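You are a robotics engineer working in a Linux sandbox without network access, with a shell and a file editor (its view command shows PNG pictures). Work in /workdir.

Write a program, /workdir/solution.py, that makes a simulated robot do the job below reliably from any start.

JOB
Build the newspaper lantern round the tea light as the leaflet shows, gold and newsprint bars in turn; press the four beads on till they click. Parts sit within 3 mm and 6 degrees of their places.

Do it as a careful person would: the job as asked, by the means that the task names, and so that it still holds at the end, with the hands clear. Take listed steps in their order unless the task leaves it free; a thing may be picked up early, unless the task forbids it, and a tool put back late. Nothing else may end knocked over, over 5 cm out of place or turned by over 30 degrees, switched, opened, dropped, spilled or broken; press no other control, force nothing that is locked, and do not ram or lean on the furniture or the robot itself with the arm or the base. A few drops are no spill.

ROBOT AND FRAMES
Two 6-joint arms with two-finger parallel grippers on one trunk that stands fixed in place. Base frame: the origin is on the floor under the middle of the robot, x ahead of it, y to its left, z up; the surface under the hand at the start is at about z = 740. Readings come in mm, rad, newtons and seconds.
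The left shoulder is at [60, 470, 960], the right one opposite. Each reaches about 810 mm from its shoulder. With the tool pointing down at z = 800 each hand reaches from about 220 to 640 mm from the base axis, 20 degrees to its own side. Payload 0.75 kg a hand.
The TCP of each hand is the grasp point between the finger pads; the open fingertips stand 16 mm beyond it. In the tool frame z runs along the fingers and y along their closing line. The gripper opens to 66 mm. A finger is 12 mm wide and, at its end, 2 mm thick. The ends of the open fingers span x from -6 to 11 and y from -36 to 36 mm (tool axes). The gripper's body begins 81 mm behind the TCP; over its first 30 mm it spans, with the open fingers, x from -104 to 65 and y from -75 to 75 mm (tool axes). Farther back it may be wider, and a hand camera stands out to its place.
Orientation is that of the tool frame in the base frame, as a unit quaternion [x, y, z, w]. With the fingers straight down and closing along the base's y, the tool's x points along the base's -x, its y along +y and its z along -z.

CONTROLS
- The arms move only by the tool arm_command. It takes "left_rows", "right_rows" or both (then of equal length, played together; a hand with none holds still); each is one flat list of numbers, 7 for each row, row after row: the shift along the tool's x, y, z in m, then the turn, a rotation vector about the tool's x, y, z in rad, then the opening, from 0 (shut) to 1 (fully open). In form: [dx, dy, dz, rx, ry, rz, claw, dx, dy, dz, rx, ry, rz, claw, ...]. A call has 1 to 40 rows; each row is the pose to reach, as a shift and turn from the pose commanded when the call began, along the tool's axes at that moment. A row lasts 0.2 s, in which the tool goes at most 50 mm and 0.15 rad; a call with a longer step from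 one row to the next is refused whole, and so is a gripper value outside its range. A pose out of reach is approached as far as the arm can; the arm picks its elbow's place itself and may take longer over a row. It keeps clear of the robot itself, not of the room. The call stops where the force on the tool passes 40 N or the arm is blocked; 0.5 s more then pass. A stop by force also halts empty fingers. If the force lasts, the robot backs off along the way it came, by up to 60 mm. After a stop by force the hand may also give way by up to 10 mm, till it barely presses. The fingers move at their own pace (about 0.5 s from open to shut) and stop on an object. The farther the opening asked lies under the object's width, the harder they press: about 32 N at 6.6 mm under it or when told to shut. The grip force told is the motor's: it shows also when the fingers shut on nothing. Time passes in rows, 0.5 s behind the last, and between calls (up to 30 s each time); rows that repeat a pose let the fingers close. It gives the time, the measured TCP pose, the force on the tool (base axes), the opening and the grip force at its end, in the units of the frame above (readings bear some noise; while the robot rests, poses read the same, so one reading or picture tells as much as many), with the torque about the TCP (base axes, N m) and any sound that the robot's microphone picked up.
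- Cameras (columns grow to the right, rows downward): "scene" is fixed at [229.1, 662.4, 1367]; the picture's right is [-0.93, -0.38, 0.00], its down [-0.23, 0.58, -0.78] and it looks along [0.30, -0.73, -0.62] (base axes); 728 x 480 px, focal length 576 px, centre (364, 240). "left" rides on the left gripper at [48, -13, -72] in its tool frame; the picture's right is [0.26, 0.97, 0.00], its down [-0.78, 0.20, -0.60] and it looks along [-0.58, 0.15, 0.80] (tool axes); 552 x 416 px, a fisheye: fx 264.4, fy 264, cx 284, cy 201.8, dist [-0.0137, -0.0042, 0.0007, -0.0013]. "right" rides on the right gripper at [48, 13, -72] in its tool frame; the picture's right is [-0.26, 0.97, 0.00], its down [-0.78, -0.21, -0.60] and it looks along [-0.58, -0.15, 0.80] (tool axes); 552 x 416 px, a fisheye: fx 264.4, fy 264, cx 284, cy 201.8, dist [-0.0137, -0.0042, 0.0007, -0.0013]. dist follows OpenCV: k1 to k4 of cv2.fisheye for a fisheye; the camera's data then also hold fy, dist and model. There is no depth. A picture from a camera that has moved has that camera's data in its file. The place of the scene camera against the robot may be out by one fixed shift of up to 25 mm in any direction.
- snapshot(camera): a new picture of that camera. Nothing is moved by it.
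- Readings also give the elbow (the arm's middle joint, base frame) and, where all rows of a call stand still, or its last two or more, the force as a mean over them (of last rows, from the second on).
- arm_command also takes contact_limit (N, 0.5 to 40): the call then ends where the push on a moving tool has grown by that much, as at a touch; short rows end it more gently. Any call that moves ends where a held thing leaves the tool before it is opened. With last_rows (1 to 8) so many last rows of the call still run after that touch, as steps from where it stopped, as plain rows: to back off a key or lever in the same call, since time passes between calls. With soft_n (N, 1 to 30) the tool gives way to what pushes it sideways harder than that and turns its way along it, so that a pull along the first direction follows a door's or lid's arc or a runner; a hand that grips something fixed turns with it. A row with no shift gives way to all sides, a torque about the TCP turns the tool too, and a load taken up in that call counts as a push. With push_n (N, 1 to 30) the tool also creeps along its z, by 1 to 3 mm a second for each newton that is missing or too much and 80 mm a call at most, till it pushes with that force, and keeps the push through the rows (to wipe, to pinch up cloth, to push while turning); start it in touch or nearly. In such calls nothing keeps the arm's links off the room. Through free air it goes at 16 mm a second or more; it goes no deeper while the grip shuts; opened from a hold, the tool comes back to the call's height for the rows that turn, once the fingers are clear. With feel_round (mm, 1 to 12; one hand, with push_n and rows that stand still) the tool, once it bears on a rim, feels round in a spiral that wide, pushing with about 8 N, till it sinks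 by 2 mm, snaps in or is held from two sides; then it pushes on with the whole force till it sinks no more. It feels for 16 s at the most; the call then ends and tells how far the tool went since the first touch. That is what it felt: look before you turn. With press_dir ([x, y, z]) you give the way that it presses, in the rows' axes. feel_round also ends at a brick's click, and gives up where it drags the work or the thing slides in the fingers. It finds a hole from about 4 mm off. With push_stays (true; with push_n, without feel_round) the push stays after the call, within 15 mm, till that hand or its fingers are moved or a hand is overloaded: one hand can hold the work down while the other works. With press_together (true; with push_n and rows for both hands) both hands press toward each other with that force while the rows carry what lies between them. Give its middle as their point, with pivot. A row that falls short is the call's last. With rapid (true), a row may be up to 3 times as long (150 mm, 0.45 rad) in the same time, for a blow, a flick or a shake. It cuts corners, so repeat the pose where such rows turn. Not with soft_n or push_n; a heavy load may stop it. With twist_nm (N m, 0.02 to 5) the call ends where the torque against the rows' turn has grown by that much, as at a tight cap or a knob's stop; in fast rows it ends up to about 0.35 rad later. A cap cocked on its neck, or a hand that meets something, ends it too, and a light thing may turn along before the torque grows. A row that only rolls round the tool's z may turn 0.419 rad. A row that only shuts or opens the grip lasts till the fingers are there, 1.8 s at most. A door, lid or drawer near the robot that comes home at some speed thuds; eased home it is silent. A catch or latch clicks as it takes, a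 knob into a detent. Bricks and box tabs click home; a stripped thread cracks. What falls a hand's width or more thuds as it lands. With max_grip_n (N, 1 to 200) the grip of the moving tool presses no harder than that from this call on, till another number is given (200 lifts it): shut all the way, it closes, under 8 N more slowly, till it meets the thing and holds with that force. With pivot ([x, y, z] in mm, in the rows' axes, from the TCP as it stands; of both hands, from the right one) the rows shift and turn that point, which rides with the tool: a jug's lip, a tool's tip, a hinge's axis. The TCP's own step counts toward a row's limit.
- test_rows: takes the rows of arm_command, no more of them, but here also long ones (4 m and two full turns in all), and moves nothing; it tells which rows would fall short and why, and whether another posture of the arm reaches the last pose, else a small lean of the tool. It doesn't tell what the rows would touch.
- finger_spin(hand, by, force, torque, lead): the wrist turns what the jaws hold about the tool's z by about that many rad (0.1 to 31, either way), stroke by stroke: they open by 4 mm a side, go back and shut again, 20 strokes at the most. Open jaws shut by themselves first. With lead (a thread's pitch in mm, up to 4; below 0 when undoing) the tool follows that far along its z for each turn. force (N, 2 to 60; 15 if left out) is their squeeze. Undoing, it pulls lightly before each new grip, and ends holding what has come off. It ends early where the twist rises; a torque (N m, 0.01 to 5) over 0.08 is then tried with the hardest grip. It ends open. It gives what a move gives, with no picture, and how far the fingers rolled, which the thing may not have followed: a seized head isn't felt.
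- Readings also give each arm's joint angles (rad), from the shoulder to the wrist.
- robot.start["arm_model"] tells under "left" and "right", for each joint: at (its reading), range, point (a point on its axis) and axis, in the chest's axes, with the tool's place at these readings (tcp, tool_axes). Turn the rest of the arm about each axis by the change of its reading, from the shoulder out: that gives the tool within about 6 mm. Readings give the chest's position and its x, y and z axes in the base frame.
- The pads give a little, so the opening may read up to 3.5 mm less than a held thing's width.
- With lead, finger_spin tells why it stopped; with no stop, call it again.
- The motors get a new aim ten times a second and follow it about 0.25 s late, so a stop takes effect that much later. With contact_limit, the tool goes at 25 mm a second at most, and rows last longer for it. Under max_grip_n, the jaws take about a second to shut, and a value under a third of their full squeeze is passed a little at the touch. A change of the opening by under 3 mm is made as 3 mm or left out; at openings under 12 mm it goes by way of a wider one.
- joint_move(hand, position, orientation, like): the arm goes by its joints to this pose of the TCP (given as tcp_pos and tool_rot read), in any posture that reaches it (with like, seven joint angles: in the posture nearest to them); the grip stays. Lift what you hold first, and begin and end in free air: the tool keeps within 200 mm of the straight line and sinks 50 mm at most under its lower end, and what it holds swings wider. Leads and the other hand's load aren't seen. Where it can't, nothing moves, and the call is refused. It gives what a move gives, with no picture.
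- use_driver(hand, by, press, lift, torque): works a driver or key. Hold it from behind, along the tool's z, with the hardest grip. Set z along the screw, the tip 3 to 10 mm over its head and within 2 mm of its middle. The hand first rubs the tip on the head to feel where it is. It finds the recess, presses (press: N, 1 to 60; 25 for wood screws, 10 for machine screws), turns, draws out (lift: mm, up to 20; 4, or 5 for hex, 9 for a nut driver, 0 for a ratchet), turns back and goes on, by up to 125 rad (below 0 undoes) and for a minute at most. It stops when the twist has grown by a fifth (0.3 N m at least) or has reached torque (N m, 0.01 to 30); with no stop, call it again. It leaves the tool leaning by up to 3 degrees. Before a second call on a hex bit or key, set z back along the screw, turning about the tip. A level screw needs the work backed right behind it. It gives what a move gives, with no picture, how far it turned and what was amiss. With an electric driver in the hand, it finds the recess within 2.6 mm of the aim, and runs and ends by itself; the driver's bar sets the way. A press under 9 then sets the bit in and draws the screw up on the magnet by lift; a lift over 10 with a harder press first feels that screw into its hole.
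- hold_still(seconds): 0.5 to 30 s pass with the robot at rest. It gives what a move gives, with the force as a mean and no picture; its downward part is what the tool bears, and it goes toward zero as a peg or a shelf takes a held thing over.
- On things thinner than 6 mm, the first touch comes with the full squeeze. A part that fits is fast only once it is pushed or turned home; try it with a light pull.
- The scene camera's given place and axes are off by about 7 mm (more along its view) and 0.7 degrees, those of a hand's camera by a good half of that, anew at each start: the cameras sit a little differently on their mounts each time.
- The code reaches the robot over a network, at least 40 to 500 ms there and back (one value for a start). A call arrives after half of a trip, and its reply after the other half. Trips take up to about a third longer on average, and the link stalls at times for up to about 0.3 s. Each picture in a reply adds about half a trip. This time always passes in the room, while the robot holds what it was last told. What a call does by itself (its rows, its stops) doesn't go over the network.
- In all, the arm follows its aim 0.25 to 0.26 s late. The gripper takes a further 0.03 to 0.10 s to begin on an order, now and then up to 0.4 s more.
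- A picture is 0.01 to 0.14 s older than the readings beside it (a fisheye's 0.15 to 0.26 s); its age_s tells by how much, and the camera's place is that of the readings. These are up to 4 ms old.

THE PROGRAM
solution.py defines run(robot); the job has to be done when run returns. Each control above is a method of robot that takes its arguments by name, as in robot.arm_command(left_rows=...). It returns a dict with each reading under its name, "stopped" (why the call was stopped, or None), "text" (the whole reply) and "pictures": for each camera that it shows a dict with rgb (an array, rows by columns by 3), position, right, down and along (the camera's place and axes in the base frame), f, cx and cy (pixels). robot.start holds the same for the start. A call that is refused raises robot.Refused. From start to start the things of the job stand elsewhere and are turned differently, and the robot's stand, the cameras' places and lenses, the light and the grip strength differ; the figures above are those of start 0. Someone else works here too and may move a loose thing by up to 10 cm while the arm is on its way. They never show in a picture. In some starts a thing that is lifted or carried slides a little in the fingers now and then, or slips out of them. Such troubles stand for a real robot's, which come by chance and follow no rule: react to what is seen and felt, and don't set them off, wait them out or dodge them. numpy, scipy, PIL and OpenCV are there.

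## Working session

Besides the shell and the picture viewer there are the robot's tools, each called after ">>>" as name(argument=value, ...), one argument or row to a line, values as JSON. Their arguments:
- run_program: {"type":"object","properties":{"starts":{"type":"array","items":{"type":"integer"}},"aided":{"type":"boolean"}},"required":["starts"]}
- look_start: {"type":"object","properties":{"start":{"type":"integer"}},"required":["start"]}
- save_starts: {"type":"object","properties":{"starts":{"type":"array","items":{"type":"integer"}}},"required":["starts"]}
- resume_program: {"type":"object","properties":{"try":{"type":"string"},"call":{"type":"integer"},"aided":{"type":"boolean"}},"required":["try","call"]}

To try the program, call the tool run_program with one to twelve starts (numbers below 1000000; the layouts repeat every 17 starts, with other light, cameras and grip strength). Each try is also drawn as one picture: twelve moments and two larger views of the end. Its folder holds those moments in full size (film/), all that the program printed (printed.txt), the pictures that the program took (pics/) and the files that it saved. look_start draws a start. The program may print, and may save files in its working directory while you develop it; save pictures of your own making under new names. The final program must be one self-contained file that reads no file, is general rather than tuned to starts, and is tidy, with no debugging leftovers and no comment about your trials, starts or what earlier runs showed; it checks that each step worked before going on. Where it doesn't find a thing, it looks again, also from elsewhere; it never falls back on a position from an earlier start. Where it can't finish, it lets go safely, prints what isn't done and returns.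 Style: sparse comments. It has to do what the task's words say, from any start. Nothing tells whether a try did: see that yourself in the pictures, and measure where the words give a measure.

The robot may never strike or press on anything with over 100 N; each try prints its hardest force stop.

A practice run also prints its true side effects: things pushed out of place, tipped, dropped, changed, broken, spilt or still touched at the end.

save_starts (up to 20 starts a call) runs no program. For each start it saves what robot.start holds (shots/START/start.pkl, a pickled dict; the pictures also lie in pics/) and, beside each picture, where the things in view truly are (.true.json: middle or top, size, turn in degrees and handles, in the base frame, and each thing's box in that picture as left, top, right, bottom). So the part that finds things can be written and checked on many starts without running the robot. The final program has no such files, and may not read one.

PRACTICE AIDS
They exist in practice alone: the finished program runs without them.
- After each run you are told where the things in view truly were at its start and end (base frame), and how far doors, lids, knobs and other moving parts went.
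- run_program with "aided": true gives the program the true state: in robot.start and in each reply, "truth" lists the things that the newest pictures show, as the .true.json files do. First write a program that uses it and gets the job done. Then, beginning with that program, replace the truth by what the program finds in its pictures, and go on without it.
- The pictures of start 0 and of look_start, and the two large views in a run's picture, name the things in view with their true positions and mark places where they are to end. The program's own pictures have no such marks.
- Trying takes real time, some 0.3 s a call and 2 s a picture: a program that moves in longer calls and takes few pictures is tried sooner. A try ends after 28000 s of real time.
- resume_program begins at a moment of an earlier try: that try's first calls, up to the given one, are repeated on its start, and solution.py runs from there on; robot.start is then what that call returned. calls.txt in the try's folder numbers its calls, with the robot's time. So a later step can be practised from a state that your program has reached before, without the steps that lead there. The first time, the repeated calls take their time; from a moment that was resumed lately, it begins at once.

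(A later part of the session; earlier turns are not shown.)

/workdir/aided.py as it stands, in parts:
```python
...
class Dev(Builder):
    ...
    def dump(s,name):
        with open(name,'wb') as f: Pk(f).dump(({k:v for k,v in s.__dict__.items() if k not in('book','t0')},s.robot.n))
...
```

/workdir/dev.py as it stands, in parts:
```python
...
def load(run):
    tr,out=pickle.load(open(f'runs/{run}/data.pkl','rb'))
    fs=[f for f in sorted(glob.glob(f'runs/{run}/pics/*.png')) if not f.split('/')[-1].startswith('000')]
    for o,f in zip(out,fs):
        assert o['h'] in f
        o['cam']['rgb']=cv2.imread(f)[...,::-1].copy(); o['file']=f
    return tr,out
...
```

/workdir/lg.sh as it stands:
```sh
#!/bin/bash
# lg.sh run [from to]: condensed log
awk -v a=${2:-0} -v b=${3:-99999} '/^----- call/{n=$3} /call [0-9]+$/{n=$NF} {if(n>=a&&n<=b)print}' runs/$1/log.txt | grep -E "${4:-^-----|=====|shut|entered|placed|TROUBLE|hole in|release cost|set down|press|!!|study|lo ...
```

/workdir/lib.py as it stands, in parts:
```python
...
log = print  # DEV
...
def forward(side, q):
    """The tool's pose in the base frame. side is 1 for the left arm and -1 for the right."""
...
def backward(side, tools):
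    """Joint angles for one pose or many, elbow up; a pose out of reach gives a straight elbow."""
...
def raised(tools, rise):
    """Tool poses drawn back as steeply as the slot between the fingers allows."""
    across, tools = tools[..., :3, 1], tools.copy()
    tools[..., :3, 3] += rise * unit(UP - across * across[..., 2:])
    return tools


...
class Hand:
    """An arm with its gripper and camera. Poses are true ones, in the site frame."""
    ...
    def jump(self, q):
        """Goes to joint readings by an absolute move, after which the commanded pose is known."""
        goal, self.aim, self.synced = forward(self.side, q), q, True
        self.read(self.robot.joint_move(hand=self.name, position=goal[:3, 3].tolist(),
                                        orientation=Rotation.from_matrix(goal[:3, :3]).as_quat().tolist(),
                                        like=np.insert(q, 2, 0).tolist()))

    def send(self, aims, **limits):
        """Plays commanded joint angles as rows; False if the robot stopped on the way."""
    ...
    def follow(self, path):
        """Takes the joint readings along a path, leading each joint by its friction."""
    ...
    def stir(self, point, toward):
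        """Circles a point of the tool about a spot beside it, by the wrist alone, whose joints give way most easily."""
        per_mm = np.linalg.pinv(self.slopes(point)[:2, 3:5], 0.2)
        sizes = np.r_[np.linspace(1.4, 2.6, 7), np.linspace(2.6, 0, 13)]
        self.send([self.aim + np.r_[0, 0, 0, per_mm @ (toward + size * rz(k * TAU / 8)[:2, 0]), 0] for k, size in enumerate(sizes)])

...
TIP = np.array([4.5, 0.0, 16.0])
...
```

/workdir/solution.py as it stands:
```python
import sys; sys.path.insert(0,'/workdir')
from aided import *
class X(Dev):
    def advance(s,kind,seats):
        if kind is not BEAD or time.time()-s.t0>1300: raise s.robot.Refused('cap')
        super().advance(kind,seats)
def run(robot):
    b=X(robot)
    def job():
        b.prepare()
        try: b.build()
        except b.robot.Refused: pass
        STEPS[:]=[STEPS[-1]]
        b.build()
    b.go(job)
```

>>> run_program(
  starts=[1,18,3,8],
  aided=true,
)

```text
start 1: the program ran to its end; ended at 948 s after 440 calls; force stops 0; side effects: none; picture: runs/028_start1/film.png
truly, at the start (base frame, mm): battery tea light middle [556.0, -286.0, 770.0], turned 99.0 degrees; gold bar middle [363.0, 45.0, 759.0], turned 0.0 degrees; gold bar middle [363.0, -265.0, 759.0], turned 0.0 degrees; newsprint bar middle [305.0, -56.0, 759.0], turned 87.0 degrees; newsprint bar middle [551.0, -186.0, 759.0], turned -108.0 degrees; gold bar middle [363.0, 145.0, 759.0], turned 0.0 degrees; gold bar middle [348.0, -182.0, 759.0], turned 46.0 degrees; newsprint bar middle [404.0, 208.0, 759.0], turned 8.0 degrees; newsprint bar middle [346.0, -312.0, 759.0], turned -178.0 degrees; bangle crown middle [525.0, 126.0, 756.0], turned 3.0 degrees; top bead middle [418.0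, 82.0, 760.0], turned -53.0 degrees; top bead middle [509.0, -324.0, 760.0], turned 16.0 degrees; top bead middle [566.0, -376.0, 748.0], turned -6.0 degrees; top bead middle [587.0, -83.0, 748.0], turned -126.0 degrees; lantern foot middle [458.0, -60.0, 797.0], turned -90.0 degrees; blue work board middle [438.0, -60.0, 751.0], turned -90.0 degrees
truly, at the end (base frame, mm): battery tea light middle [556.0, -286.0, 770.0], turned 99.0 degrees; gold bar middle [363.0, 45.0, 759.0], turned 0.0 degrees; gold bar middle [363.0, -265.0, 759.0], turned 0.0 degrees; newsprint bar middle [305.0, -56.0, 759.0], turned 87.0 degrees; newsprint bar middle [551.0, -186.0, 759.0], turned -108.0 degrees; gold bar middle [363.0, 145.0, 759.0], turned 0.0 degrees; gold bar middle [348.0, -182.0, 759.0], turned 46.0 degrees; newsprint bar middle [404.0, 208.0, 759.0], turned 8.0 degrees; newsprint bar middle [346.0, -312.0, 759.0], turned -178.0 degrees; bangle crown middle [525.0, 126.0, 756.0], turned 3.0 degrees; top bead middle [415.0, -18.0, 843.0], turned -101.0 degrees; top bead middle [415.0, -102.0, 843.0], turned 49.0 degrees; top bead middle [499.0, -18.0, 843.0], turned -167.0 degrees; top bead middle [499.0, -102.0, 843.0], turned 21.0 degrees; lantern foot middle [457.0, -60.0, 797.0], turned -90.0 degrees; blue work board middle [438.0, -60.0, 751.0], turned -90.0 degrees
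END ok sim 948 real 1161 ['bead could not be reached @167', 'bead was set down @188', 'bead was set down @217', 'bead was set down @310', 'bead was set down @345', 'bead was set down @375']

start 18: the program ran to its end; ended at 1018 s after 540 calls; force stops 0; side effects: none; picture: runs/028_start18/film.png
truly, at the start (base frame, mm): battery tea light middle [556.0, -286.0, 770.0], turned 99.0 degrees; gold bar middle [363.0, 45.0, 759.0], turned 0.0 degrees; gold bar middle [363.0, -265.0, 759.0], turned 0.0 degrees; newsprint bar middle [305.0, -56.0, 759.0], turned 87.0 degrees; newsprint bar middle [551.0, -186.0, 759.0], turned -108.0 degrees; gold bar middle [363.0, 145.0, 759.0], turned 0.0 degrees; gold bar middle [348.0, -182.0, 759.0], turned 46.0 degrees; newsprint bar middle [404.0, 208.0, 759.0], turned 8.0 degrees; newsprint bar middle [346.0, -312.0, 759.0], turned -178.0 degrees; bangle crown middle [525.0, 126.0, 756.0], turned 3.0 degrees; top bead middle [418.0, 82.0, 760.0], turned -53.0 degrees; top bead middle [509.0, -324.0, 760.0], turned 16.0 degrees; top bead middle [566.0, -376.0, 748.0], turned -6.0 degrees; lantern foot middle [458.0, -60.0, 797.0], turned -90.0 degrees; blue work board middle [438.0, -60.0, 751.0], turned -90.0 degrees; lantern leaflet middle [738.0, -134.0, 873.0], turned -87.0 degrees
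truly, at the end (base frame, mm): battery tea light middle [556.0, -286.0, 770.0], turned 99.0 degrees; gold bar middle [363.0, 45.0, 759.0], turned 0.0 degrees; gold bar middle [363.0, -265.0, 759.0], turned 0.0 degrees; newsprint bar middle [305.0, -56.0, 759.0], turned 87.0 degrees; newsprint bar middle [551.0, -186.0, 759.0], turned -108.0 degrees; gold bar middle [363.0, 145.0, 759.0], turned 0.0 degrees; gold bar middle [348.0, -182.0, 759.0], turned 46.0 degrees; newsprint bar middle [404.0, 208.0, 759.0], turned 8.0 degrees; newsprint bar middle [346.0, -312.0, 759.0], turned -178.0 degrees; bangle crown middle [478.0, 64.0, 756.0], turned 2.0 degrees; top bead middle [415.0, -19.0, 843.0], turned -112.0 degrees; top bead middle [416.0, -103.0, 843.0], turned 61.0 degrees; top bead middle [483.0, -209.0, 760.0], turned -83.0 degrees; top bead middle [500.0, -102.0, 843.0], turned -92.0 degrees; lantern foot middle [457.0, -60.0, 797.0], turned -90.0 degrees; blue work board middle [438.0, -60.0, 751.0], turned -90.0 degrees
GAVE UP cap sim 1018 real 1360 ['bead was set down @162', 'bead was set down @196', 'bead was set down @280', 'bead was set down @305', 'bead was set down @333', 'bead was set down @538']

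start 3: the program ran to its end; ended at 694 s after 311 calls; force stops 0; side effects: none; picture: runs/028_start3/film.png
truly, at the start (base frame, mm): battery tea light middle [557.0, -333.0, 770.0], turned -34.0 degrees; gold bar middle [363.0, 45.0, 759.0], turned 0.0 degrees; gold bar middle [359.0, -344.0, 757.0], turned 49.0 degrees; newsprint bar middle [334.0, 134.0, 759.0], turned 144.0 degrees; newsprint bar middle [519.0, -193.0, 759.0], turned -91.0 degrees; gold bar middle [328.0, -97.0, 758.0], turned 179.0 degrees; gold bar middle [363.0, -165.0, 759.0], turned 0.0 degrees; newsprint bar middle [363.0, 195.0, 759.0], turned 0.0 degrees; newsprint bar middle [468.0, -316.0, 758.0], turned -92.0 degrees; bangle crown middle [523.0, 100.0, 756.0], turned 97.0 degrees; top bead middle [369.0, -42.0, 760.0], turned -63.0 degrees; top bead middle [526.0, -282.0, 760.0], turned 21.0 degrees; top bead middle [546.0, -90.0, 760.0], turned 136.0 degrees; top bead middle [591.0, -119.0, 748.0], turned 173.0 degrees; lantern foot middle [458.0, -60.0, 797.0], turned -90.0 degrees; blue work board middle [438.0, -60.0, 751.0], turned -90.0 degrees
truly, at the end (base frame, mm): battery tea light middle [557.0, -333.0, 770.0], turned -34.0 degrees; gold bar middle [363.0, 45.0, 759.0], turned 0.0 degrees; gold bar middle [359.0, -344.0, 757.0], turned 49.0 degrees; newsprint bar middle [334.0, 134.0, 759.0], turned 144.0 degrees; newsprint bar middle [519.0, -193.0, 759.0], turned -91.0 degrees; gold bar middle [328.0, -97.0, 758.0], turned 179.0 degrees; gold bar middle [363.0, -165.0, 759.0], turned 0.0 degrees; newsprint bar middle [363.0, 195.0, 759.0], turned 0.0 degrees; newsprint bar middle [468.0, -316.0, 758.0], turned -92.0 degrees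; bangle crown middle [523.0, 100.0, 756.0], turned 97.0 degrees; top bead middle [417.0, -18.0, 843.0], turned -57.0 degrees; top bead middle [501.0, -102.0, 843.0], turned 53.0 degrees; top bead middle [417.0, -102.0, 843.0], turned -135.0 degrees; top bead middle [501.0, -18.0, 843.0], turned 169.0 degrees; lantern foot middle [459.0, -60.0, 797.0], turned -90.0 degrees; blue work board middle [438.0, -60.0, 751.0], turned -90.0 degrees
END ok sim 694 real 895 ['bead was set down @45', 'bead is not where it was @154', 'bead was set down @255']

start 8: the program ran to its end; ended at 1064 s after 445 calls; force stops 0; side effects: none; picture: runs/028_start8/film.png
truly, at the start (base frame, mm): battery tea light middle [568.0, -209.0, 770.0], turned -47.0 degrees; gold bar middle [363.0, 95.0, 759.0], turned 0.0 degrees; gold bar middle [363.0, -215.0, 759.0], turned 0.0 degrees; newsprint bar middle [381.0, 156.0, 759.0], turned -173.0 degrees; newsprint bar middle [363.0, -165.0, 759.0], turned 0.0 degrees; gold bar middle [384.0, 202.0, 759.0], turned -4.0 degrees; gold bar middle [365.0, -105.0, 759.0], turned 167.0 degrees; newsprint bar middle [333.0, -9.0, 759.0], turned -46.0 degrees; newsprint bar middle [554.0, -298.0, 747.0], turned -176.0 degrees; bangle crown middle [529.0, 163.0, 756.0], turned 86.0 degrees; top bead middle [471.0, -275.0, 760.0], turned -148.0 degrees; top bead middle [431.0, -255.0, 760.0], turned -67.0 degrees; top bead middle [372.0, -260.0, 760.0], turned -163.0 degrees; top bead middle [602.0, -43.0, 748.0], turned -30.0 degrees; lantern foot middle [458.0, -10.0, 797.0], turned -90.0 degrees; blue work board middle [438.0, -10.0, 751.0], turned -90.0 degrees
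truly, at the end (base frame, mm): battery tea light middle [568.0, -209.0, 770.0], turned -47.0 degrees; gold bar middle [363.0, 95.0, 759.0], turned 0.0 degrees; gold bar middle [363.0, -215.0, 759.0], turned 0.0 degrees; newsprint bar middle [381.0, 156.0, 759.0], turned -173.0 degrees; newsprint bar middle [363.0, -165.0, 759.0], turned 0.0 degrees; gold bar middle [384.0, 202.0, 759.0], turned -4.0 degrees; gold bar middle [365.0, -105.0, 759.0], turned 167.0 degrees; newsprint bar middle [333.0, -9.0, 759.0], turned -46.0 degrees; newsprint bar middle [554.0, -298.0, 747.0], turned -176.0 degrees; bangle crown middle [529.0, 163.0, 756.0], turned 86.0 degrees; top bead middle [466.0, -157.0, 760.0], turned 40.0 degrees; top bead middle [415.0, -53.0, 843.0], turned -14.0 degrees; top bead middle [415.0, 31.0, 843.0], turned 47.0 degrees; top bead middle [360.0, 40.0, 760.0], turned 179.0 degrees
GAVE UP cap sim 1064 real 1381 ['bead was set down @195', 'bead was set down @225', 'bead was set down @364', 'bead was set down @392', 'bead was set down @412', 'bead was set down @438']
```

```bash
cd /workdir; for s in 1 18; do echo "#### $s"; ./lg.sh 028_start$s 0 9999 '=====|shut|entered|TROUBLE|hole in|release cost|set down [0-9]|  press|there|held up' | cut -c1-120; done
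```

```text
#### 1
===== bead 0.4 right 0 [ 50.96 -264.45 7.97 0. 0. 0. ] [ 0. 0. -3. 0. -0. 0.26]
 there -0.7 2.38 1
 shut 16.7 [ 0.73 -0.45 0.62 0.18 0.46 0.25]
 hole in tool [-0.07 0.11 0.99] expected [ 0.01 -0. 1. ]
 release cost 0.0
 entered 0.45 5.21 9.0
 held up 1.84
 press 0 14 right lean 0.0 True [1.07 0.16 0.62]
===== bead 0.6 left 0 [-39.79 142.44 7.99 0. 0. 0. ] [ 0.89 0. -2.87 0. -0.3 0. ]
 there 1.42 3.24 1
 shut 16.5 [-1.42 0.91 -0.24 -0.15 0.07 0.04]
 hole in tool [0.24 0.19 0.95] expected [ 0.3 -0. 0.95]
 release cost 0.0
 entered 0.37 4.2 9.0
 press 0 14 right lean -0.15 True [ 0.69 -1.08 1.49]
===== bead 11.9 right 9 [129.03 -22.7 -4.13 0. 0. 0. ] [ 2.77 1.82 -0.16 0.49 -0.32 0.36]
 held up 1.97
 held up 1.97
 held up 1.89
 held up 2.11
 there -2.66 -0.46 1
TROUBLE a bead could not be reached
===== bead 12.6 right 0 [ 107.52 -317.28 -3. -1.26 1.44 0. ] [ 2.59 1.5 0.24 2.01 0.54 -1.86]
 there 0.86 3.04 1
 shut 16.3 [-0.87 -1.04 -0.04 -0.35 -0.3 -0.01]
 hole in tool [-1. 0. -0.07] expected [-1. 0. -0.08]
 release cost inf
 set down 8.7 [ -20. -125. 7.6 -0.35 -1.31 -0.44]
TROUBLE a bead was set down
===== bead 11.8 right 9 [129.27 -22.45 -3.9 0. 0. 0. ] [ 3.49 1.16 -0.32 0.48 -0.37 0.37]
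 held up 2.36
 there -2.59 0.64 1
 shut 16.7 [-0.61 -0.87 1.09 0.1 -0.06 -0.07]
 hole in tool [ 0.24 -0.33 0.91] expected [ 0.42 -0.37 0.83]
 release cost 0.0
 set down 2.1 [ -70. -150. 6.6 0.19 -0.1 -2.82]
TROUBLE a bead was set down
===== bead 0.6 right 0 [ -68.6 -150.65 7.99 0.21 -0.09 -2.81] [-0.12 0.43 -2.97 0.14 -0.11 1.83]
 there -0.09 3.5 1
 shut 16.5 [ 0.09 -1.01 -0.5 0.27 -0.16 -0.01]
 hole in tool [ 0.16 -0.17 0.97] expected [ 0.15 -0. 0.99]
 release cost 0.0
 entered 0.25 4.8 9.0
 press 0 14 right lean -0.15 True [1.37 1.46 0.01]
===== bead 16.4 right 0 [ -19.94 -124.21 9.15 -0.35 -1.32 -0.44] [-2.8 0. -1.09 0. 1.2 0. ]
 there -0.28 3.52 1
 shut 16.3 [ 0.28 -0.55 -0.52 0.3 -0.01 -0.07]
 hole in tool [-0.95 -0.04 0.3 ] expected [-0.93 0. 0.36]
 release cost inf
 set down 8.7 [ -20. -125. 7.6 -0.33 -1.24 -0.51]
TROUBLE a bead was set down
===== bead 22.0 right 0 [ -19.55 -124.72 9.09 -0.89 -1.06 0. ] [-1.84 1.84 -1.49 0.41 0.99 -0.71]
 there -0.46 3.43 1
 shut 16.3 [ 0.46 0.41 -0.43 -0.09 -0.02 0.05]
 hole in tool [-0.86 0.11 0.5 ] expected [-0.87 -0. 0.5 ]
 release cost inf
 set down 5.4 [ -20. -125. 7.43 -0.21 -0.32 -1.35]
 held up 3.08
TROUBLE a bead was set down
===== bead 0.9 right 0 [ -20.49 -128.81 8.05 -0.21 -0.33 -1.34] [-1.3 0. -2.7 0.7 -0. 3.06]
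 there 2.22 1.81 1
 shut 16.3 [-2.23 -0.5 1.19 -0.35 -0.17 0.15]
 hole in tool [-0.04 0.16 0.99] expected [0.43 0. 0.9 ]
 release cost inf
 set down 1.6 [ -20. -125. 6.31 -0.02 0.1 -2.61]
TROUBLE a bead was set down
===== bead 0.9 right 0 [ -23.81 -128.22 8.02 -0.01 0.11 -2.61] [-0.34 -1.26 -2.7 -0.41 -0.32 -1.8 ]
 there 1.46 2.57 1
 shut 16.1 [-1.47 -1.18 0.43 -0.01 -0.11 0.42]
 hole in tool [ 0.38 -0.13 0.91] expected [0.43 0. 0.9 ]
 release cost 0.0
 entered 0.57 4.1 9.0
 press 0 14 right lean -0.34 True [0.38 0.88 0.22]
#### 18
===== bead 0.4 right 0 [ 50.59 -264.35 7.93 0. 0. 0. ] [ 0. 0. -3. 0. -0. 0.26]
 there -0.72 2.31 1
 shut 16.5 [ 0.72 1.22 0.69 -0.1 -0.02 0.03]
 hole in tool [-0.08 0.12 0.99] expected [-0. -0. 1.]
 release cost 0.0
 entered 0.42 4.23 9.0
 press 0 14 right lean 0.0 False [-0.96 -0.92 3.16]
TROUBLE a bead is not home
 press 12 14 right lean 0.0 True [-1.36 -0.85 -4.01]
===== bead 0.6 left 0 [-40.33 142.13 8.17 0. 0. 0. ] [ 0.89 0. -2.87 0. -0.3 0. ]
 there 1.94 2.49 1
 shut 16.8 [-1.95 1.2 0.51 -0.12 -0.32 0. ]
 hole in tool [0.27 0.04 0.96] expected [0.29 0. 0.96]
 release cost 0.0
 entered 0.36 3.16 9.0
 press 0 14 right lean 0.15 True [ 0.56 -0.71 0.17]
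===== bead 12.6 right 0 [ 107.26 -317.22 -2.7 -1.28 1.49 0. ] [ 2.59 1.5 0.24 2.01 0.54 -1.86]
 there 1.72 3.19 1
 shut 16.2 [-1.73 0.06 -0.19 -0.34 -0.2 -0.2 ]
 hole in tool [-1. 0.03 -0.08] expected [-1. -0. -0.08]
 release cost inf
 set down 8.4 [ -20. -125. 7.6 0.06 -1.25 -0.05]
 held up 2.8
TROUBLE a bead was set down
===== bead 12.1 right 9 [128.9 -23.3 -4.35 0. 0. 0. ] [ 2.98 2.41 -0.5 0.46 -0.34 0.37]
 held up 3.1
 held up 2.43
 there -4.26 1.0 1
 shut 16.5 [ 1.2 -1.14 1.28 -0.31 0.2 0.36]
 hole in tool [-0.08 -0.32 0.94] expected [ 0.4 -0.36 0.84]
 release cost 0.0
 set down 1.8 [ 30. -125. 6.51 -0.02 -0.15 -2.14]
TROUBLE a bead was set down
===== bead 0.4 right 0 [ 31.12 -129.79 8.04 -0.02 -0.16 -2.14] [-0.43 0.12 -2.97 0.22 -0.03 2.87]
 there -1.74 4.5 1
 shut 16.5 [ 1.76 0.81 -1.5 -0.14 0.41 0.01]
 hole in tool [0.02 0.25 0.97] expected [ 0.16 -0. 0.99]
 release cost 0.0
 entered 0.88 3.22 9.0
 press 0 14 right lean 0.15 True [-0.97 0.31 1.21]
===== bead 19.1 right 0 [ -34.83 -123.95 9.11 -0.34 -2.73 -0. ] [-2.92 0. 0.68 0. 1.8 0. ]
 there 2.05 1.87 1
 shut 16.8 [-2.06 -0.87 1.13 0.03 -0.15 -0.22]
 hole in tool [-0.98 0.07 -0.21] expected [-0.97 0. -0.23]
 release cost inf
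 set down 8.8 [ -20. -125. 7.6 -0.64 -1.16 -0.81]
TROUBLE a bead was set down
===== bead 25.9 right 0 [ -27.74 -119.29 9.19 -2.01 -1.19 -0. ] [-0.67 2.5 1.51 1.82 -1.4 1.05]
 there 0.69 2.75 1
 shut 16.8 [-0.69 1.44 0.25 -0.26 0. -0.01]
 hole in tool [ 0.87 0.03 -0.49] expected [ 0.86 -0. -0.5 ]
 release cost inf
 set down 10.7 [ -20. -125. 7.6 -1.3 0.77 1.72]
 held up 3.33
TROUBLE a bead was set down
===== bead 29.2 right 0 [ -19.01 -128.37 9.08 -1.17 -0.83 0. ] [-1.46 2.54 -0.66 1.38 -0.79 1.72]
 there -0.0 3.37 1
 shut 16.5 [ 0.01 1.11 -0.37 -0.24 0.09 -0.07]
 hole in tool [ 0.92 -0.23 0.32] expected [ 0.98 -0. 0.22]
 release cost inf
 set down 7.6 [ -20. -125. 7.6 -0.53 0.04 2.42]
 held up 4.3
TROUBLE a bead was set down
===== bead 1.0 right 0 [ -14.8 -128.39 7.62 -0.54 0.05 2.42] [ 1.3 0. -2.7 0. -0.45 0. ]
 there 2.18 3.17 1
 shut 16.2 [-2.2 1.37 -0.17 -0.37 -0.33 0.2 ]
 hole in tool [-0.05 0.24 0.97] expected [ 0.43 -0. 0.9 ]
 release cost 4.2
TROUBLE a pose is out of reach
 hole in tool [-0.09 0.24 0.97] expected [-0.05 0.24 0.97]
 release cost 3.4
 entered 3.68 10.39 9.0
TROUBLE a bead does not go into its place
 hole in tool [-0.09 0.28 0.96] expected [-0.09 0.24 0.97]
 release cost 1.8
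 entered 2.49 10.12 9.0
 entered 1.09 10.65 9.0
 entered 1.72 14.62 9.0
TROUBLE a bead does not go into its place
 hole in tool [-0.15 0.27 0.95] expected [-0.09 0.28 0.96]
 release cost 1.4
 entered 3.34 9.98 9.0
TROUBLE a bead does not go into its place
 hole in tool [-0.14 0.27 0.95] expected [-0.15 0.27 0.95]
 release cost 1.4
 entered 4.02 11.61 9.0
TROUBLE a bead does not go into its place
 set down 16.3 [ 30. -125. 7.6 0.45 -0.43 0.52]
 held up 3.62
```

```bash
cd /workdir && for s in 3 8; do echo "#### $s"; ./lg.sh 028_start$s 0 9999 '=====|entered|TROUBLE|hole in|release cost|set down [0-9]|  press' | cut -c1-120; done
```

```text
#### 3
===== bead 0.8 right 0 [ 88.16 -30.18 8.21 0. 0. 0. ] [ 0. 1.3 -2.7 0.35 0.35 -1.54]
 set down 0.7 [ 5. -125. 6.17 -0.04 -0.02 1.05]
TROUBLE a bead was set down
===== bead 0.4 right 0 [ 4.65 -125.97 8.25 -0.04 -0.02 1.05] [ 0. -0. -3. -0. -0. -0.52]
 hole in tool [-0.03 0.28 0.96] expected [0. 0. 1.]
 release cost 0.0
 entered 0.89 3.7 9.0
 press 0 14 right lean 0.0 True [-0.14 -0.76 0.79]
===== bead 0.5 right 0 [ 68.11 -222.31 7.91 0. 0. 0. ] [ 0.45 0. -2.97 0. -0.15 0. ]
 hole in tool [ 0.08 -0.2 0.98] expected [0.15 0. 0.99]
 release cost 0.1
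 entered 0.3 3.05 9.0
 press 0 14 right lean 0.1 True [-0.29 0.37 1.01]
===== bead 0.5 right 0 [-89.68 17.69 7.93 0. 0. 0. ] [ 0.45 0. -2.97 0. -0.15 0. ]
TROUBLE a bead is not where it was
===== bead 0.4 right 0 [-119.5 75.74 7.98 0. 0. 0. ] [ 0.22 0.39 -2.97 0.08 -0.14 1.05]
 hole in tool [0.12 0.24 0.96] expected [0.15 0. 0.99]
 release cost 0.0
 entered 1.33 7.31 9.0
 entered 0.38 3.16 9.0
 press 0 14 right lean 0.1 True [1.8 1.92 0.34]
===== bead 10.2 right 9 [132.68 -59.17 -4. 0. 0. 0. ] [ 0.6 0.5 -2.26 0.26 -0.27 0.18]
 hole in tool [ 0.32 -0.19 0.93] expected [ 0.28 -0.23 0.93]
 release cost 0.0
 set down 1.8 [ 5. -125. 6.09 -0. 0.03 2.17]
TROUBLE a bead was set down
===== bead 0.9 right 0 [ 7.15 -126.21 8.28 -0.01 0.02 2.17] [ 1.13 -0.65 -2.7 -0.12 -0.44 -0.51]
 hole in tool [0.32 0.33 0.89] expected [0.43 0. 0.9 ]
 release cost 0.3
 entered 0.65 3.87 9.0
 press 0 14 right lean 0.34 True [1.15 1.49 1.9 ]
#### 8
===== bead 0.4 right 0 [ -27.41 -245.4 8.15 0. 0. 0. ] [ 0. 0. -3. 0. -0. 0.52]
 hole in tool [-0.14 0.21 0.97] expected [0.01 0. 1. ]
 release cost 0.0
 entered 2.07 7.57 9.0
 entered 0.35 3.21 9.0
 press 0 14 right lean 0.0 True [-0.1 -0.5 0.63]
===== bead 0.7 right 0 [ 12.83 -265.55 8.12 0. 0. 0. ] [ 0.63 -0.63 -2.87 -0.12 -0.28 -0.78]
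 hole in tool [0.29 0.05 0.96] expected [0.3 0. 0.96]
 release cost 0.0
 entered 2.22 9.51 9.0
 entered 0.71 9.2 9.0
 entered 0.47 9.52 9.0
TROUBLE a bead does not go into its place
 hole in tool [0.16 0.01 0.99] expected [0.29 0.05 0.96]
 release cost 3.4
 entered 2.23 8.36 9.0
 entered 1.64 10.9 9.0
 entered 1.39 15.97 9.0
TROUBLE a bead does not go into its place
 hole in tool [0.33 0.02 0.95] expected [0.16 0.01 0.99]
 release cost 0.0
 set down 1.7 [ 30. -125. 6.53 -0.03 0.13 0.43]
TROUBLE a bead was set down
===== bead 0.8 right 0 [ -86.04 -250.52 8.07 0. 0. 0. ] [-0.63 0.63 -2.87 0.35 -0.15 2.33]
 hole in tool [0.29 0.41 0.87] expected [0.29 0. 0.96]
 release cost inf
 set down 4.4 [-95. 50. 7.6 0.05 0.47 -1.31]
TROUBLE a bead was set down
===== bead 0.7 right 0 [-96.87 50.4 8.3 0.05 0.47 -1.31] [ 0.44 0.77 -2.87 0.16 -0.27 1.04]
 hole in tool [-0.06 -0.18 0.98] expected [0.3 0. 0.95]
 release cost 1.1
 entered 1.52 8.21 9.0
 entered 0.46 5.1 9.0
 press 0 14 left lean -0.1 True [-0.32 -1.01 0.21]
===== bead 0.6 right 0 [ 30.06 -123.31 8.12 -0.03 0.13 0.43] [ 0.86 0.23 -2.87 0.04 -0.3 0.26]
 hole in tool [0.16 0.13 0.98] expected [0.3 0. 0.95]
 release cost 0.5
 entered 2.98 9.75 9.0
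TROUBLE a bead does not go into its place
 hole in tool [0.18 0.11 0.98] expected [0.16 0.13 0.98]
 release cost 0.5
 entered 4.42 12.38 9.0
TROUBLE a bead does not go into its place
 hole in tool [0.04 0.05 1. ] expected [0.18 0.11 0.98]
 release cost inf
 set down 18.1 [ 5. -125. 7.6 0.85 0.09 -0.09]
TROUBLE a bead was set down
===== bead 20.6 right 9 [144.23 -31.97 -3.15 0.34 2.66 0. ] [ 0.96 2.13 0.45 1.46 -2.23 0.39]
 hole in tool [ 0.52 0.03 -0.86] expected [ 0.51 -0.01 -0.86]
 release cost inf
 set down 12.9 [ 55. -125. 7.6 -1.5 1.52 0.94]
TROUBLE a bead was set down
===== bead 21.1 right 0 [ 56.34 -117.52 9.94 -2.73 0.14 -0. ] [ 0.84 1.45 2.49 1.3 -2.25 0.4 ]
 hole in tool [ 0.6 -0.06 -0.8 ] expected [ 0.56 -0. -0.83]
 release cost inf
 set down 11.0 [ 55. -125. 7.6 -1.27 1.22 1.26]
TROUBLE a bead was set down
===== bead 23.1 right 0 [ 58.87 -126.97 9.14 -1.38 -0.03 0. ] [ 0.72 2.7 -1.09 0.78 -1.02 1.14]
 hole in tool [ 0.88 -0.15 0.45] expected [0.93 0. 0.37]
 release cost inf
 set down 3.5 [-95. 50. 7.01 -0.13 0.22 0.26]
TROUBLE a bead was set down
```

```bash
cd /workdir && ./lg.sh 028_start18 350 440 'call [0-9]* sim|vantage|settle|offset|entered|TROUBLE|TRUE|release|tight' | cut -c1-110 | head -70
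```

```text
 [ -15.33 -127.18 7.69] TRUE [ -15. -128. 8.] yaw -71 tilt 0 call 350
 [ -13.75 -125.78 50. ] TRUE [ -13. -126. 52.] yaw -69 tilt 3 call 353
 vantage left 1.82 [ 0.67 0.54 1.8 1.73 0.91 -2.3 ]
 [-101.58 -0.94 127.27] TRUE [-101. -2. 127.] yaw -154 tilt 82 call 356
 release cost 4.2
TROUBLE a pose is out of reach
----- call 356 sim 711 real 946
 [-101.32 -0.08 128.82] TRUE [-101. -2. 127.] yaw -154 tilt 82 call 357
 vantage left 1.72 [ 0.67 0.54 1.8 1.74 0.91 -2.31]
 [-102.64 -0.95 127.33] TRUE [-102. -1. 126.] yaw -154 tilt 82 call 359
 release cost 3.4
 vantage left 2.13 [ 0.45 0.47 1.91 1.72 0.84 -0.6 ]
 [ 43.04 43.58 110.53] TRUE [ 43. 43. 110.] yaw -49 tilt 9 call 364
 settle [1.92 0.52 2.79]
 settle [-1.4 0.02 -2.22]
 settle [-0.32 -0.21 -1.99]
 settle [-0.07 1.29 3.51]
 settle [ 0.38 -0.49 -0.3 ]
 [ 44.31 42.25 101.04] TRUE [ 44. 42. 100.] yaw -48 tilt 6 call 371
 offset [ 3.37 12.04]
 settle [-1.89 -0.9 -1.27]
 settle [ 0.92 0.62 -1.53]
 settle [ 0.61 -0.8 2.38]
 settle [-0.41 -0.44 -1.71]
 settle [-1.08 0.82 -0.15]
 settle [ 1.11 -0.74 -1.43]
 [44.36 42.2 99.87] TRUE [44. 42. 99.] yaw -47 tilt 4 call 379
 offset [ 3.08 10.88]
 settle [-1. -1.3 -2.18]
 settle [ 1.3 -0.12 1.1 ]
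 settle [ 0.15 2.61 -0.07]
 settle [-0.85 -0.32 2.17]
 settle [ 1.02 0.78 -0.28]
 settle [1.16 0.16 0.42]
 [ 44.79 43.44 101.13] TRUE [ 44. 43. 100.] yaw -47 tilt 5 call 387
 offset [ 3.54 12.15]
 settle [ 0.56 -0.29 0.23]
 settle [ 0.24 -0.8 -0.09]
 settle [-1.16 -0.41 1.22]
 settle [-0.98 -0.08 0.12]
 settle [0.51 0.62 0.28]
 settle [-0.73 -0.39 -1.94]
 [42.8 42.66 98.99] TRUE [42. 43. 98.] yaw -47 tilt 4 call 395
 offset [ 1.41 10.01]
 [44.28 44.78 99.37] TRUE [44. 45. 99.] yaw -47 tilt 5 call 398
 entered 3.68 10.39 9.0
TROUBLE a bead does not go into its place
----- call 399 sim 774 real 1035
 [ 45.46 45.96 110.66] TRUE [ 45. 46. 110.] yaw -47 tilt 5 call 400
 vantage left 1.91 [ 0.55 0.69 1.65 1.56 1.22 -1.51]
 [-99.84 -1.18 128.11] TRUE [-100. -1. 128.] yaw -159 tilt 87 call 403
 release cost 1.8
 vantage left 3.98 [ 0.71 0.46 2.01 2.56 0.55 -1.06]
 [ 44.09 42.27 111.29] TRUE [ 44. 42. 111.] yaw -50 tilt 5 call 408
 settle [ 0.19 -2.41 -0.81]
 settle [ 0.07 1.97 -0.45]
 settle [1.42 0.99 4.26]
 settle [-0.58 0.63 -1.13]
 settle [-0.68 -1.24 -1.55]
 settle [0.76 0.76 1.13]
 [ 44.49 44.15 103.55] TRUE [ 43. 44. 102.] yaw -50 tilt 5 call 416
 offset [ 3.64 14.56]
 settle [-0.95 -0.17 -0.59]
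 settle [ 0.85 0.35 -0.62]
 settle [ 0.66 -1.07 -0.6 ]
 settle [ 0.74 1.11 -0.38]
 settle [-2.29 -1.2 -0.82]
 settle [-0.45 1.3 0.03]
 [ 42.67 44.83 100.07] TRUE [42. 45. 99.] yaw -50 tilt 5 call 424
 offset [ 2.59 11.01]
```

```bash
cd /workdir && grep -n "entered\|^-----" runs/028_start8/log.txt | head -30 | cut -c1-60 | tr '\n' ';'; echo; ./lg.sh 028_start8 120 192 'call [0-9]* sim|settle|offset|entered|TROUBLE|TRUE|release|tight|hole in' | cut -c1-100 | head -80
```

```text
66:----- call 24 sim 36 real 80;171:  entered 2.07 7.57 9.0;177:  entered 0.35 3.21 9.0;178:----- call 90 sim 203 real 332;192:----- call 100 sim 220 real 359;259:  entered 2.22 9.51 9.0;265:  entered 0.71 9.2 9.0;271:  entered 0.47 9.52 9.0;273:----- call 143 sim 319 real 472;334:  entered 2.23 8.36 9.0;340:  entered 1.64 10.9 9.0;346:  entered 1.39 15.97 9.0;348:----- call 186 sim 408 real 612;374:----- call 199 sim 437 real 649;431:----- call 230 sim 524 real 754;502:  entered 1.52 8.21 9.0;508:  entered 0.46 5.1 9.0;509:----- call 275 sim 646 real 895;526:----- call 287 sim 668 real 920;616:  entered 2.98 9.75 9.0;618:----- call 335 sim 774 real 1049;652:  entered 4.42 12.38 9.0;654:----- call 355 sim 817 real 1110;680:----- call 368 sim 850 real 1153;732:----- call 396 sim 928 real 1239;773:----- call 416 sim 975 real 1285;
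 [-103.42 1.18 130.43] TRUE [-104. 0. 130.] yaw -5 tilt 68 call 120
 hole in tool [0.29 0.05 0.96] expected [0.3 0. 0.96]
 release cost 0.0
 [-41.09 42.83 111.58] TRUE [-41. 43. 111.] yaw -40 tilt 3 call 125
 settle [ 0.45 -0.46 0.48]
 settle [-0.71 -1.03 -3.24]
 settle [-0.83 -1.89 -2.13]
 settle [2.36 0.98 3.35]
 settle [-0.63 0.35 0.26]
 settle [-1.85 -0.48 -3.59]
 [-42.99 42.05 96.99] TRUE [-43. 42. 96.] yaw -44 tilt 3 call 133
 offset [0.77 8.05]
 [-40.61 44.18 98.46] TRUE [-41. 44. 98.] yaw -46 tilt 3 call 136
 entered 2.22 9.51 9.0
 [-41.45 41.71 98.16] TRUE [-42. 41. 98.] yaw -47 tilt 3 call 139
 entered 0.71 9.2 9.0
 [-42.37 42.34 98.49] TRUE [-43. 42. 98.] yaw -47 tilt 2 call 142
 entered 0.47 9.52 9.0
TROUBLE a bead does not go into its place
----- call 143 sim 319 real 472
 [-39.21 44.32 115.75] TRUE [-40. 44. 115.] yaw -47 tilt 3 call 144
 [-104.12 -0.71 128.72] TRUE [-104. -1. 129.] yaw -7 tilt 68 call 147
 hole in tool [0.16 0.01 0.99] expected [0.29 0.05 0.96]
 release cost 3.4
 [-41.26 41.8 110.62] TRUE [-42. 42. 110.] yaw -58 tilt 8 call 153
 settle [-0.75 -0.52 -2.57]
 settle [0.02 0.61 1.23]
 [-41.02 42.56 101.79] TRUE [-42. 42. 101.] yaw -58 tilt 8 call 157
 offset [ 1.26 12.91]
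 settle [-0.11 -1.51 0.05]
 settle [-0.31 -0.06 -3.28]
 settle [0.47 0.74 0.25]
 settle [-0.42 0.36 1.33]
 settle [-0.26 -1.1 -2.06]
 settle [1.7 0.01 0.86]
 [-39.16 42.4 101.09] TRUE [-40. 42. 100.] yaw -58 tilt 8 call 165
 offset [ 2.95 12.2 ]
 settle [-0.11 0.05 -0.65]
 [-41.11 42.36 99.8 ] TRUE [-42. 42. 99.] yaw -58 tilt 8 call 168
 offset [ 1.06 10.88]
 settle [1.07 0.44 2.92]
 settle [-1.08 -0.09 -2.35]
 settle [-1.27 1.04 0.62]
 settle [-0.72 -0.17 0.13]
 settle [ 1.38 -0.04 -1.67]
 settle [ 0.62 0.25 -0.25]
 [-40.32 42.39 100.09] TRUE [-41. 42. 99.] yaw -58 tilt 8 call 176
 offset [ 1.85 11.19]
 [-40.42 43.43 97.27] TRUE [-41. 43. 97.] yaw -58 tilt 8 call 179
 entered 2.23 8.36 9.0
 [-43.41 42.94 99.82] TRUE [-44. 42. 99.] yaw -58 tilt 8 call 182
 entered 1.64 10.9 9.0
 [-40.68 41.89 104.91] TRUE [-42. 41. 104.] yaw -58 tilt 8 call 185
 entered 1.39 15.97 9.0
TROUBLE a bead does not go into its place
----- call 186 sim 408 real 612
 [-40.79 42.71 117.92] TRUE [-42. 42. 118.] yaw -58 tilt 8 call 187
 [-103.04 1.86 130.29] TRUE [-103. 0. 129.] yaw -7 tilt 68 call 190
 hole in tool [0.33 0.02 0.95] expected [0.16 0.01 0.99]
 release cost 0.0
 settle [1.04 1.93 1.73]
 lose TRUE [ 30. -123. 8.] yaw -80 tilt 0
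TROUBLE a bead was set down
```

```bash
cd /workdir && ./lg.sh 028_start8 275 362 'call [0-9]* sim|settle|offset|entered|TROUBLE|TRUE|release|tight|hole in' | cut -c1-100 | head -70
```

```text
----- call 275 sim 646 real 895
 [-41.8 41.75 92.29] TRUE [-43. 42. 92.] yaw 47 tilt 0 call 277
 [-41.79 41.81 92.43] TRUE [-43. 42. 92.] yaw 47 tilt 0 call 277
 settle [1.1 0.63 0.55]
 settle [-0.88 -0.04 0.94]
 [-42.59 42.42 92.36] TRUE [-43. 42. 92.] yaw 47 tilt 0 call 284
----- call 287 sim 668 real 920
 [ 29.98 -123.29 8.18] TRUE [ 30. -123. 8.] yaw -80 tilt 0 call 291
 lies bead [ 29.98 -123.29 8.18] yaw 25 tilt 8 TRUE [ 30. -123. 8.] yaw -80 tilt 0
 [ 30.07 -123.3 8.14] TRUE [ 30. -123. 8.] yaw -80 tilt 0 call 293
 lies bead [ 30.07 -123.3 8.14] yaw 25 tilt 8 TRUE [ 30. -123. 8.] yaw -80 tilt 0
 [ 30.06 -123.31 8.12] TRUE [ 30. -123. 8.] yaw -80 tilt 0 call 295
 lies bead [ 30.06 -123.31 8.12] yaw 25 tilt 8 TRUE [ 30. -123. 8.] yaw -80 tilt 0
 [ 30.47 -123.91 7.98] TRUE [ 30. -123. 8.] yaw -80 tilt 0 call 297
 settle [0.76 0.47 1.89]
 settle [ 0.7 0.25 -1.29]
 [ 30.1 -123.94 7.89] TRUE [ 30. -123. 8.] yaw -80 tilt 0 call 300
 [ 31.42 -123.52 49.31] TRUE [ 31. -123. 50.] yaw -79 tilt 3 call 303
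 [-102.12 1.12 130.99] TRUE [-103. 1. 130.] yaw -6 tilt 75 call 307
 hole in tool [0.16 0.13 0.98] expected [0.3 0. 0.95]
 release cost 0.5
 [ 43.92 -41.2 110.27] TRUE [ 43. -42. 110.] yaw -41 tilt 6 call 311
 settle [-0.92 -0.99 -4.39]
 settle [0.72 0.88 3.46]
 settle [0.14 0.93 2.1 ]
 settle [ 0.92 -0.23 0.09]
 settle [-0.12 -0.27 0.93]
 [ 42.98 -41.57 101.26] TRUE [ 42. -42. 101.] yaw -40 tilt 6 call 318
 offset [ 1.15 12.33]
 settle [-0.17 0.57 0.6 ]
 [ 42.88 -40.69 101. ] TRUE [ 42. -41. 101.] yaw -37 tilt 6 call 321
 offset [ 1.58 12.04]
 settle [-1.39 -1.41 -2.87]
 settle [0.4 1.79 1.16]
 settle [0.92 0.69 1.17]
 settle [-0.03 -0.54 0.77]
 [ 42.97 -42.1 100.83] TRUE [ 42. -43. 101.] yaw -37 tilt 6 call 327
 offset [ 0.99 11.85]
 settle [ 0.4 0.32 -2.14]
 settle [-0.17 0.47 1.27]
 [ 42.84 -40.93 102.04] TRUE [ 42. -41. 102.] yaw -37 tilt 6 call 331
 offset [ 1.38 13.07]
 [ 44.06 -39.82 98.74] TRUE [ 43. -41. 99.] yaw -37 tilt 6 call 334
 entered 2.98 9.75 9.0
TROUBLE a bead does not go into its place
----- call 335 sim 774 real 1049
 [ 47.05 -38.93 113.98] TRUE [ 46. -40. 114.] yaw -37 tilt 7 call 336
 [-102.58 2.39 131.11] TRUE [-103. 2. 130.] yaw -5 tilt 75 call 339
 hole in tool [0.18 0.11 0.98] expected [0.16 0.13 0.98]
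 release cost 0.5
 [ 44.12 -40.72 112.19] TRUE [ 43. -41. 112.] yaw -38 tilt 4 call 343
 settle [0.9 0.55 0.23]
 settle [-0.79 -0.19 -1.94]
 settle [-1.23 -0.67 -1.56]
 settle [-0.81 -0.95 -0.02]
 settle [0.64 1.39 3. ]
 settle [-1.55 -1.3 -1.33]
 [ 41.49 -42.34 99.36] TRUE [ 41. -43. 99.] yaw -38 tilt 4 call 351
 offset [ 0.54 10.42]
 [ 45.18 -39.07 101.31] TRUE [ 44. -40. 101.] yaw -38 tilt 5 call 354
 entered 4.42 12.38 9.0
TROUBLE a bead does not go into its place
----- call 355 sim 817 real 1110
 [ 46.73 -37.98 113.26] TRUE [ 46. -39. 113.] yaw -38 tilt 5 call 356
 [-104.13 -0.12 129.44] TRUE [-104. 1. 130.] yaw -4 tilt 76 call 359
 hole in tool [0.04 0.05 1. ] expected [0.18 0.11 0.98]
 release cost inf
 settle [-0.94 1.79 1.97]
 lose TRUE [ 8. -147. 8.] yaw 40 tilt 155
TROUBLE a bead was set down
```

```bash
cd /workdir && python - <<'EOF'
import pickle
from aided import *
for run,ns in (('028_start8',(133,157,318,351,272)),('028_start18',(371,416)),('028_start3',(100,140,200,300))):
    book=pickle.load(open(f'runs/{run}/log.pkl','rb'))
    for n in ns:
        e=min(book,key=lambda e:abs(e['n']-n)); T=e['S']@e['tools'][1]; print(run,e['n'],backward(-1,T),T[:3,3])
EOF
cat > x_noise.py <<'EOF'
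import sys; sys.path.insert(0,'/workdir')
from aided import *
def run(robot):
    h=Hand(robot,'right'); out=[]
    for q0 in ([0.96,0.72,1.05,0.1,1.05,-0.4],[0.8,0.55,1.45,0.1,0.75,-0.4]):
        q0=np.array(q0); 
        def rec(tag): out.append((tag,q0,h.aim.copy(),h.q.copy()))
        goal=forward(-1,q0); away=backward(-1,raised(goal,9))-q0
        away=np.where(away<0,-1,1)*np.maximum(np.abs(away),[0.004,0.012,0.01,0.008,0.008,0.008]); away[1]=-abs(away[1])
        base=(1,1,0.75,0.5,0.25,0)
        for tag,ss,sync in (('plain',base,0),('hold',base+(0,0,0),0),('sync',base,1),('slow',(1,1)+tuple(np.linspace(1,0,11)[1:]),0)):
            h.jump(q0+3*away); h.follow([q0])
            for k in range(9):
                if sync: h.jump(q0+2*away)
                h.follow([q0+away*s for s in ss]); rec(tag)
        for k in range(4): h.send([h.aim]); rec('still')
        for k in range(6): h.stir(TIP,np.zeros(2)); rec('stir')
    pickle.dump(out,open('noise.pkl','wb'))
EOF
cp x_noise.py solution.py; python -c "
from lib import *
for q in ([0.96,0.72,1.05,0.1,1.05,-0.4],[0.8,0.55,1.45,0.1,0.75,-0.4]): print(forward(-1,np.array(q)).round(2))"
```

```text
028_start8 133 [ 0.96  0.85  0.91 -0.    1.09 -0.15] [415.16  33.5  861.68]
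028_start8 157 [ 0.96  1.04  0.52 -0.02  1.42  0.05] [418.86  35.58 866.17]
028_start8 318 [ 0.77  0.9   0.81 -0.02  1.23 -0.59] [500.25 -47.61 863.08]
028_start8 351 [ 0.76  0.9   0.81  0.01  1.23 -0.57] [499.38 -48.45 861.46]
028_start8 272 [ 0.96  0.93  0.77 -0.04  1.26  2.08] [418.46  24.   857.23]
028_start18 371 [ 0.79  0.96  0.71  0.02  1.21 -2.03] [498.13 -18.13 861.32]
028_start18 416 [ 0.8   0.91  0.8   0.02  1.12 -1.97] [497.73 -15.95 862.65]
028_start3 99 [ 0.11  0.87  1.14  0.6   1.37 -2.05] [ 552.12 -306.86  817.42]
028_start3 139 [0.69 0.81 0.94 0.01 1.29 1.44] [ 501.93 -104.91  872.67]
028_start3 201 [ 0.99  0.78  1.02 -0.23  1.2  -0.13] [410.8  -11.75 873.72]
028_start3 301 [0.78 0.78 0.95 0.05 1.06 1.42] [495.35 -29.58 894.55]
[[-2.3000e-01 -9.7000e-01  1.1000e-01  3.8992e+02]
 [-9.2000e-01  2.5000e-01  3.1000e-01  3.1390e+01]
 [-3.3000e-01 -3.0000e-02 -9.4000e-01  8.9828e+02]
 [ 0.0000e+00  0.0000e+00  0.0000e+00  1.0000e+00]]
[[-3.7000e-01 -9.0000e-01  2.2000e-01  4.3823e+02]
 [-8.4000e-01  4.3000e-01  3.2000e-01 -6.1060e+01]
 [-3.8000e-01 -6.0000e-02 -9.2000e-01  8.7581e+02]
 [ 0.0000e+00  0.0000e+00  0.0000e+00  1.0000e+00]]
```

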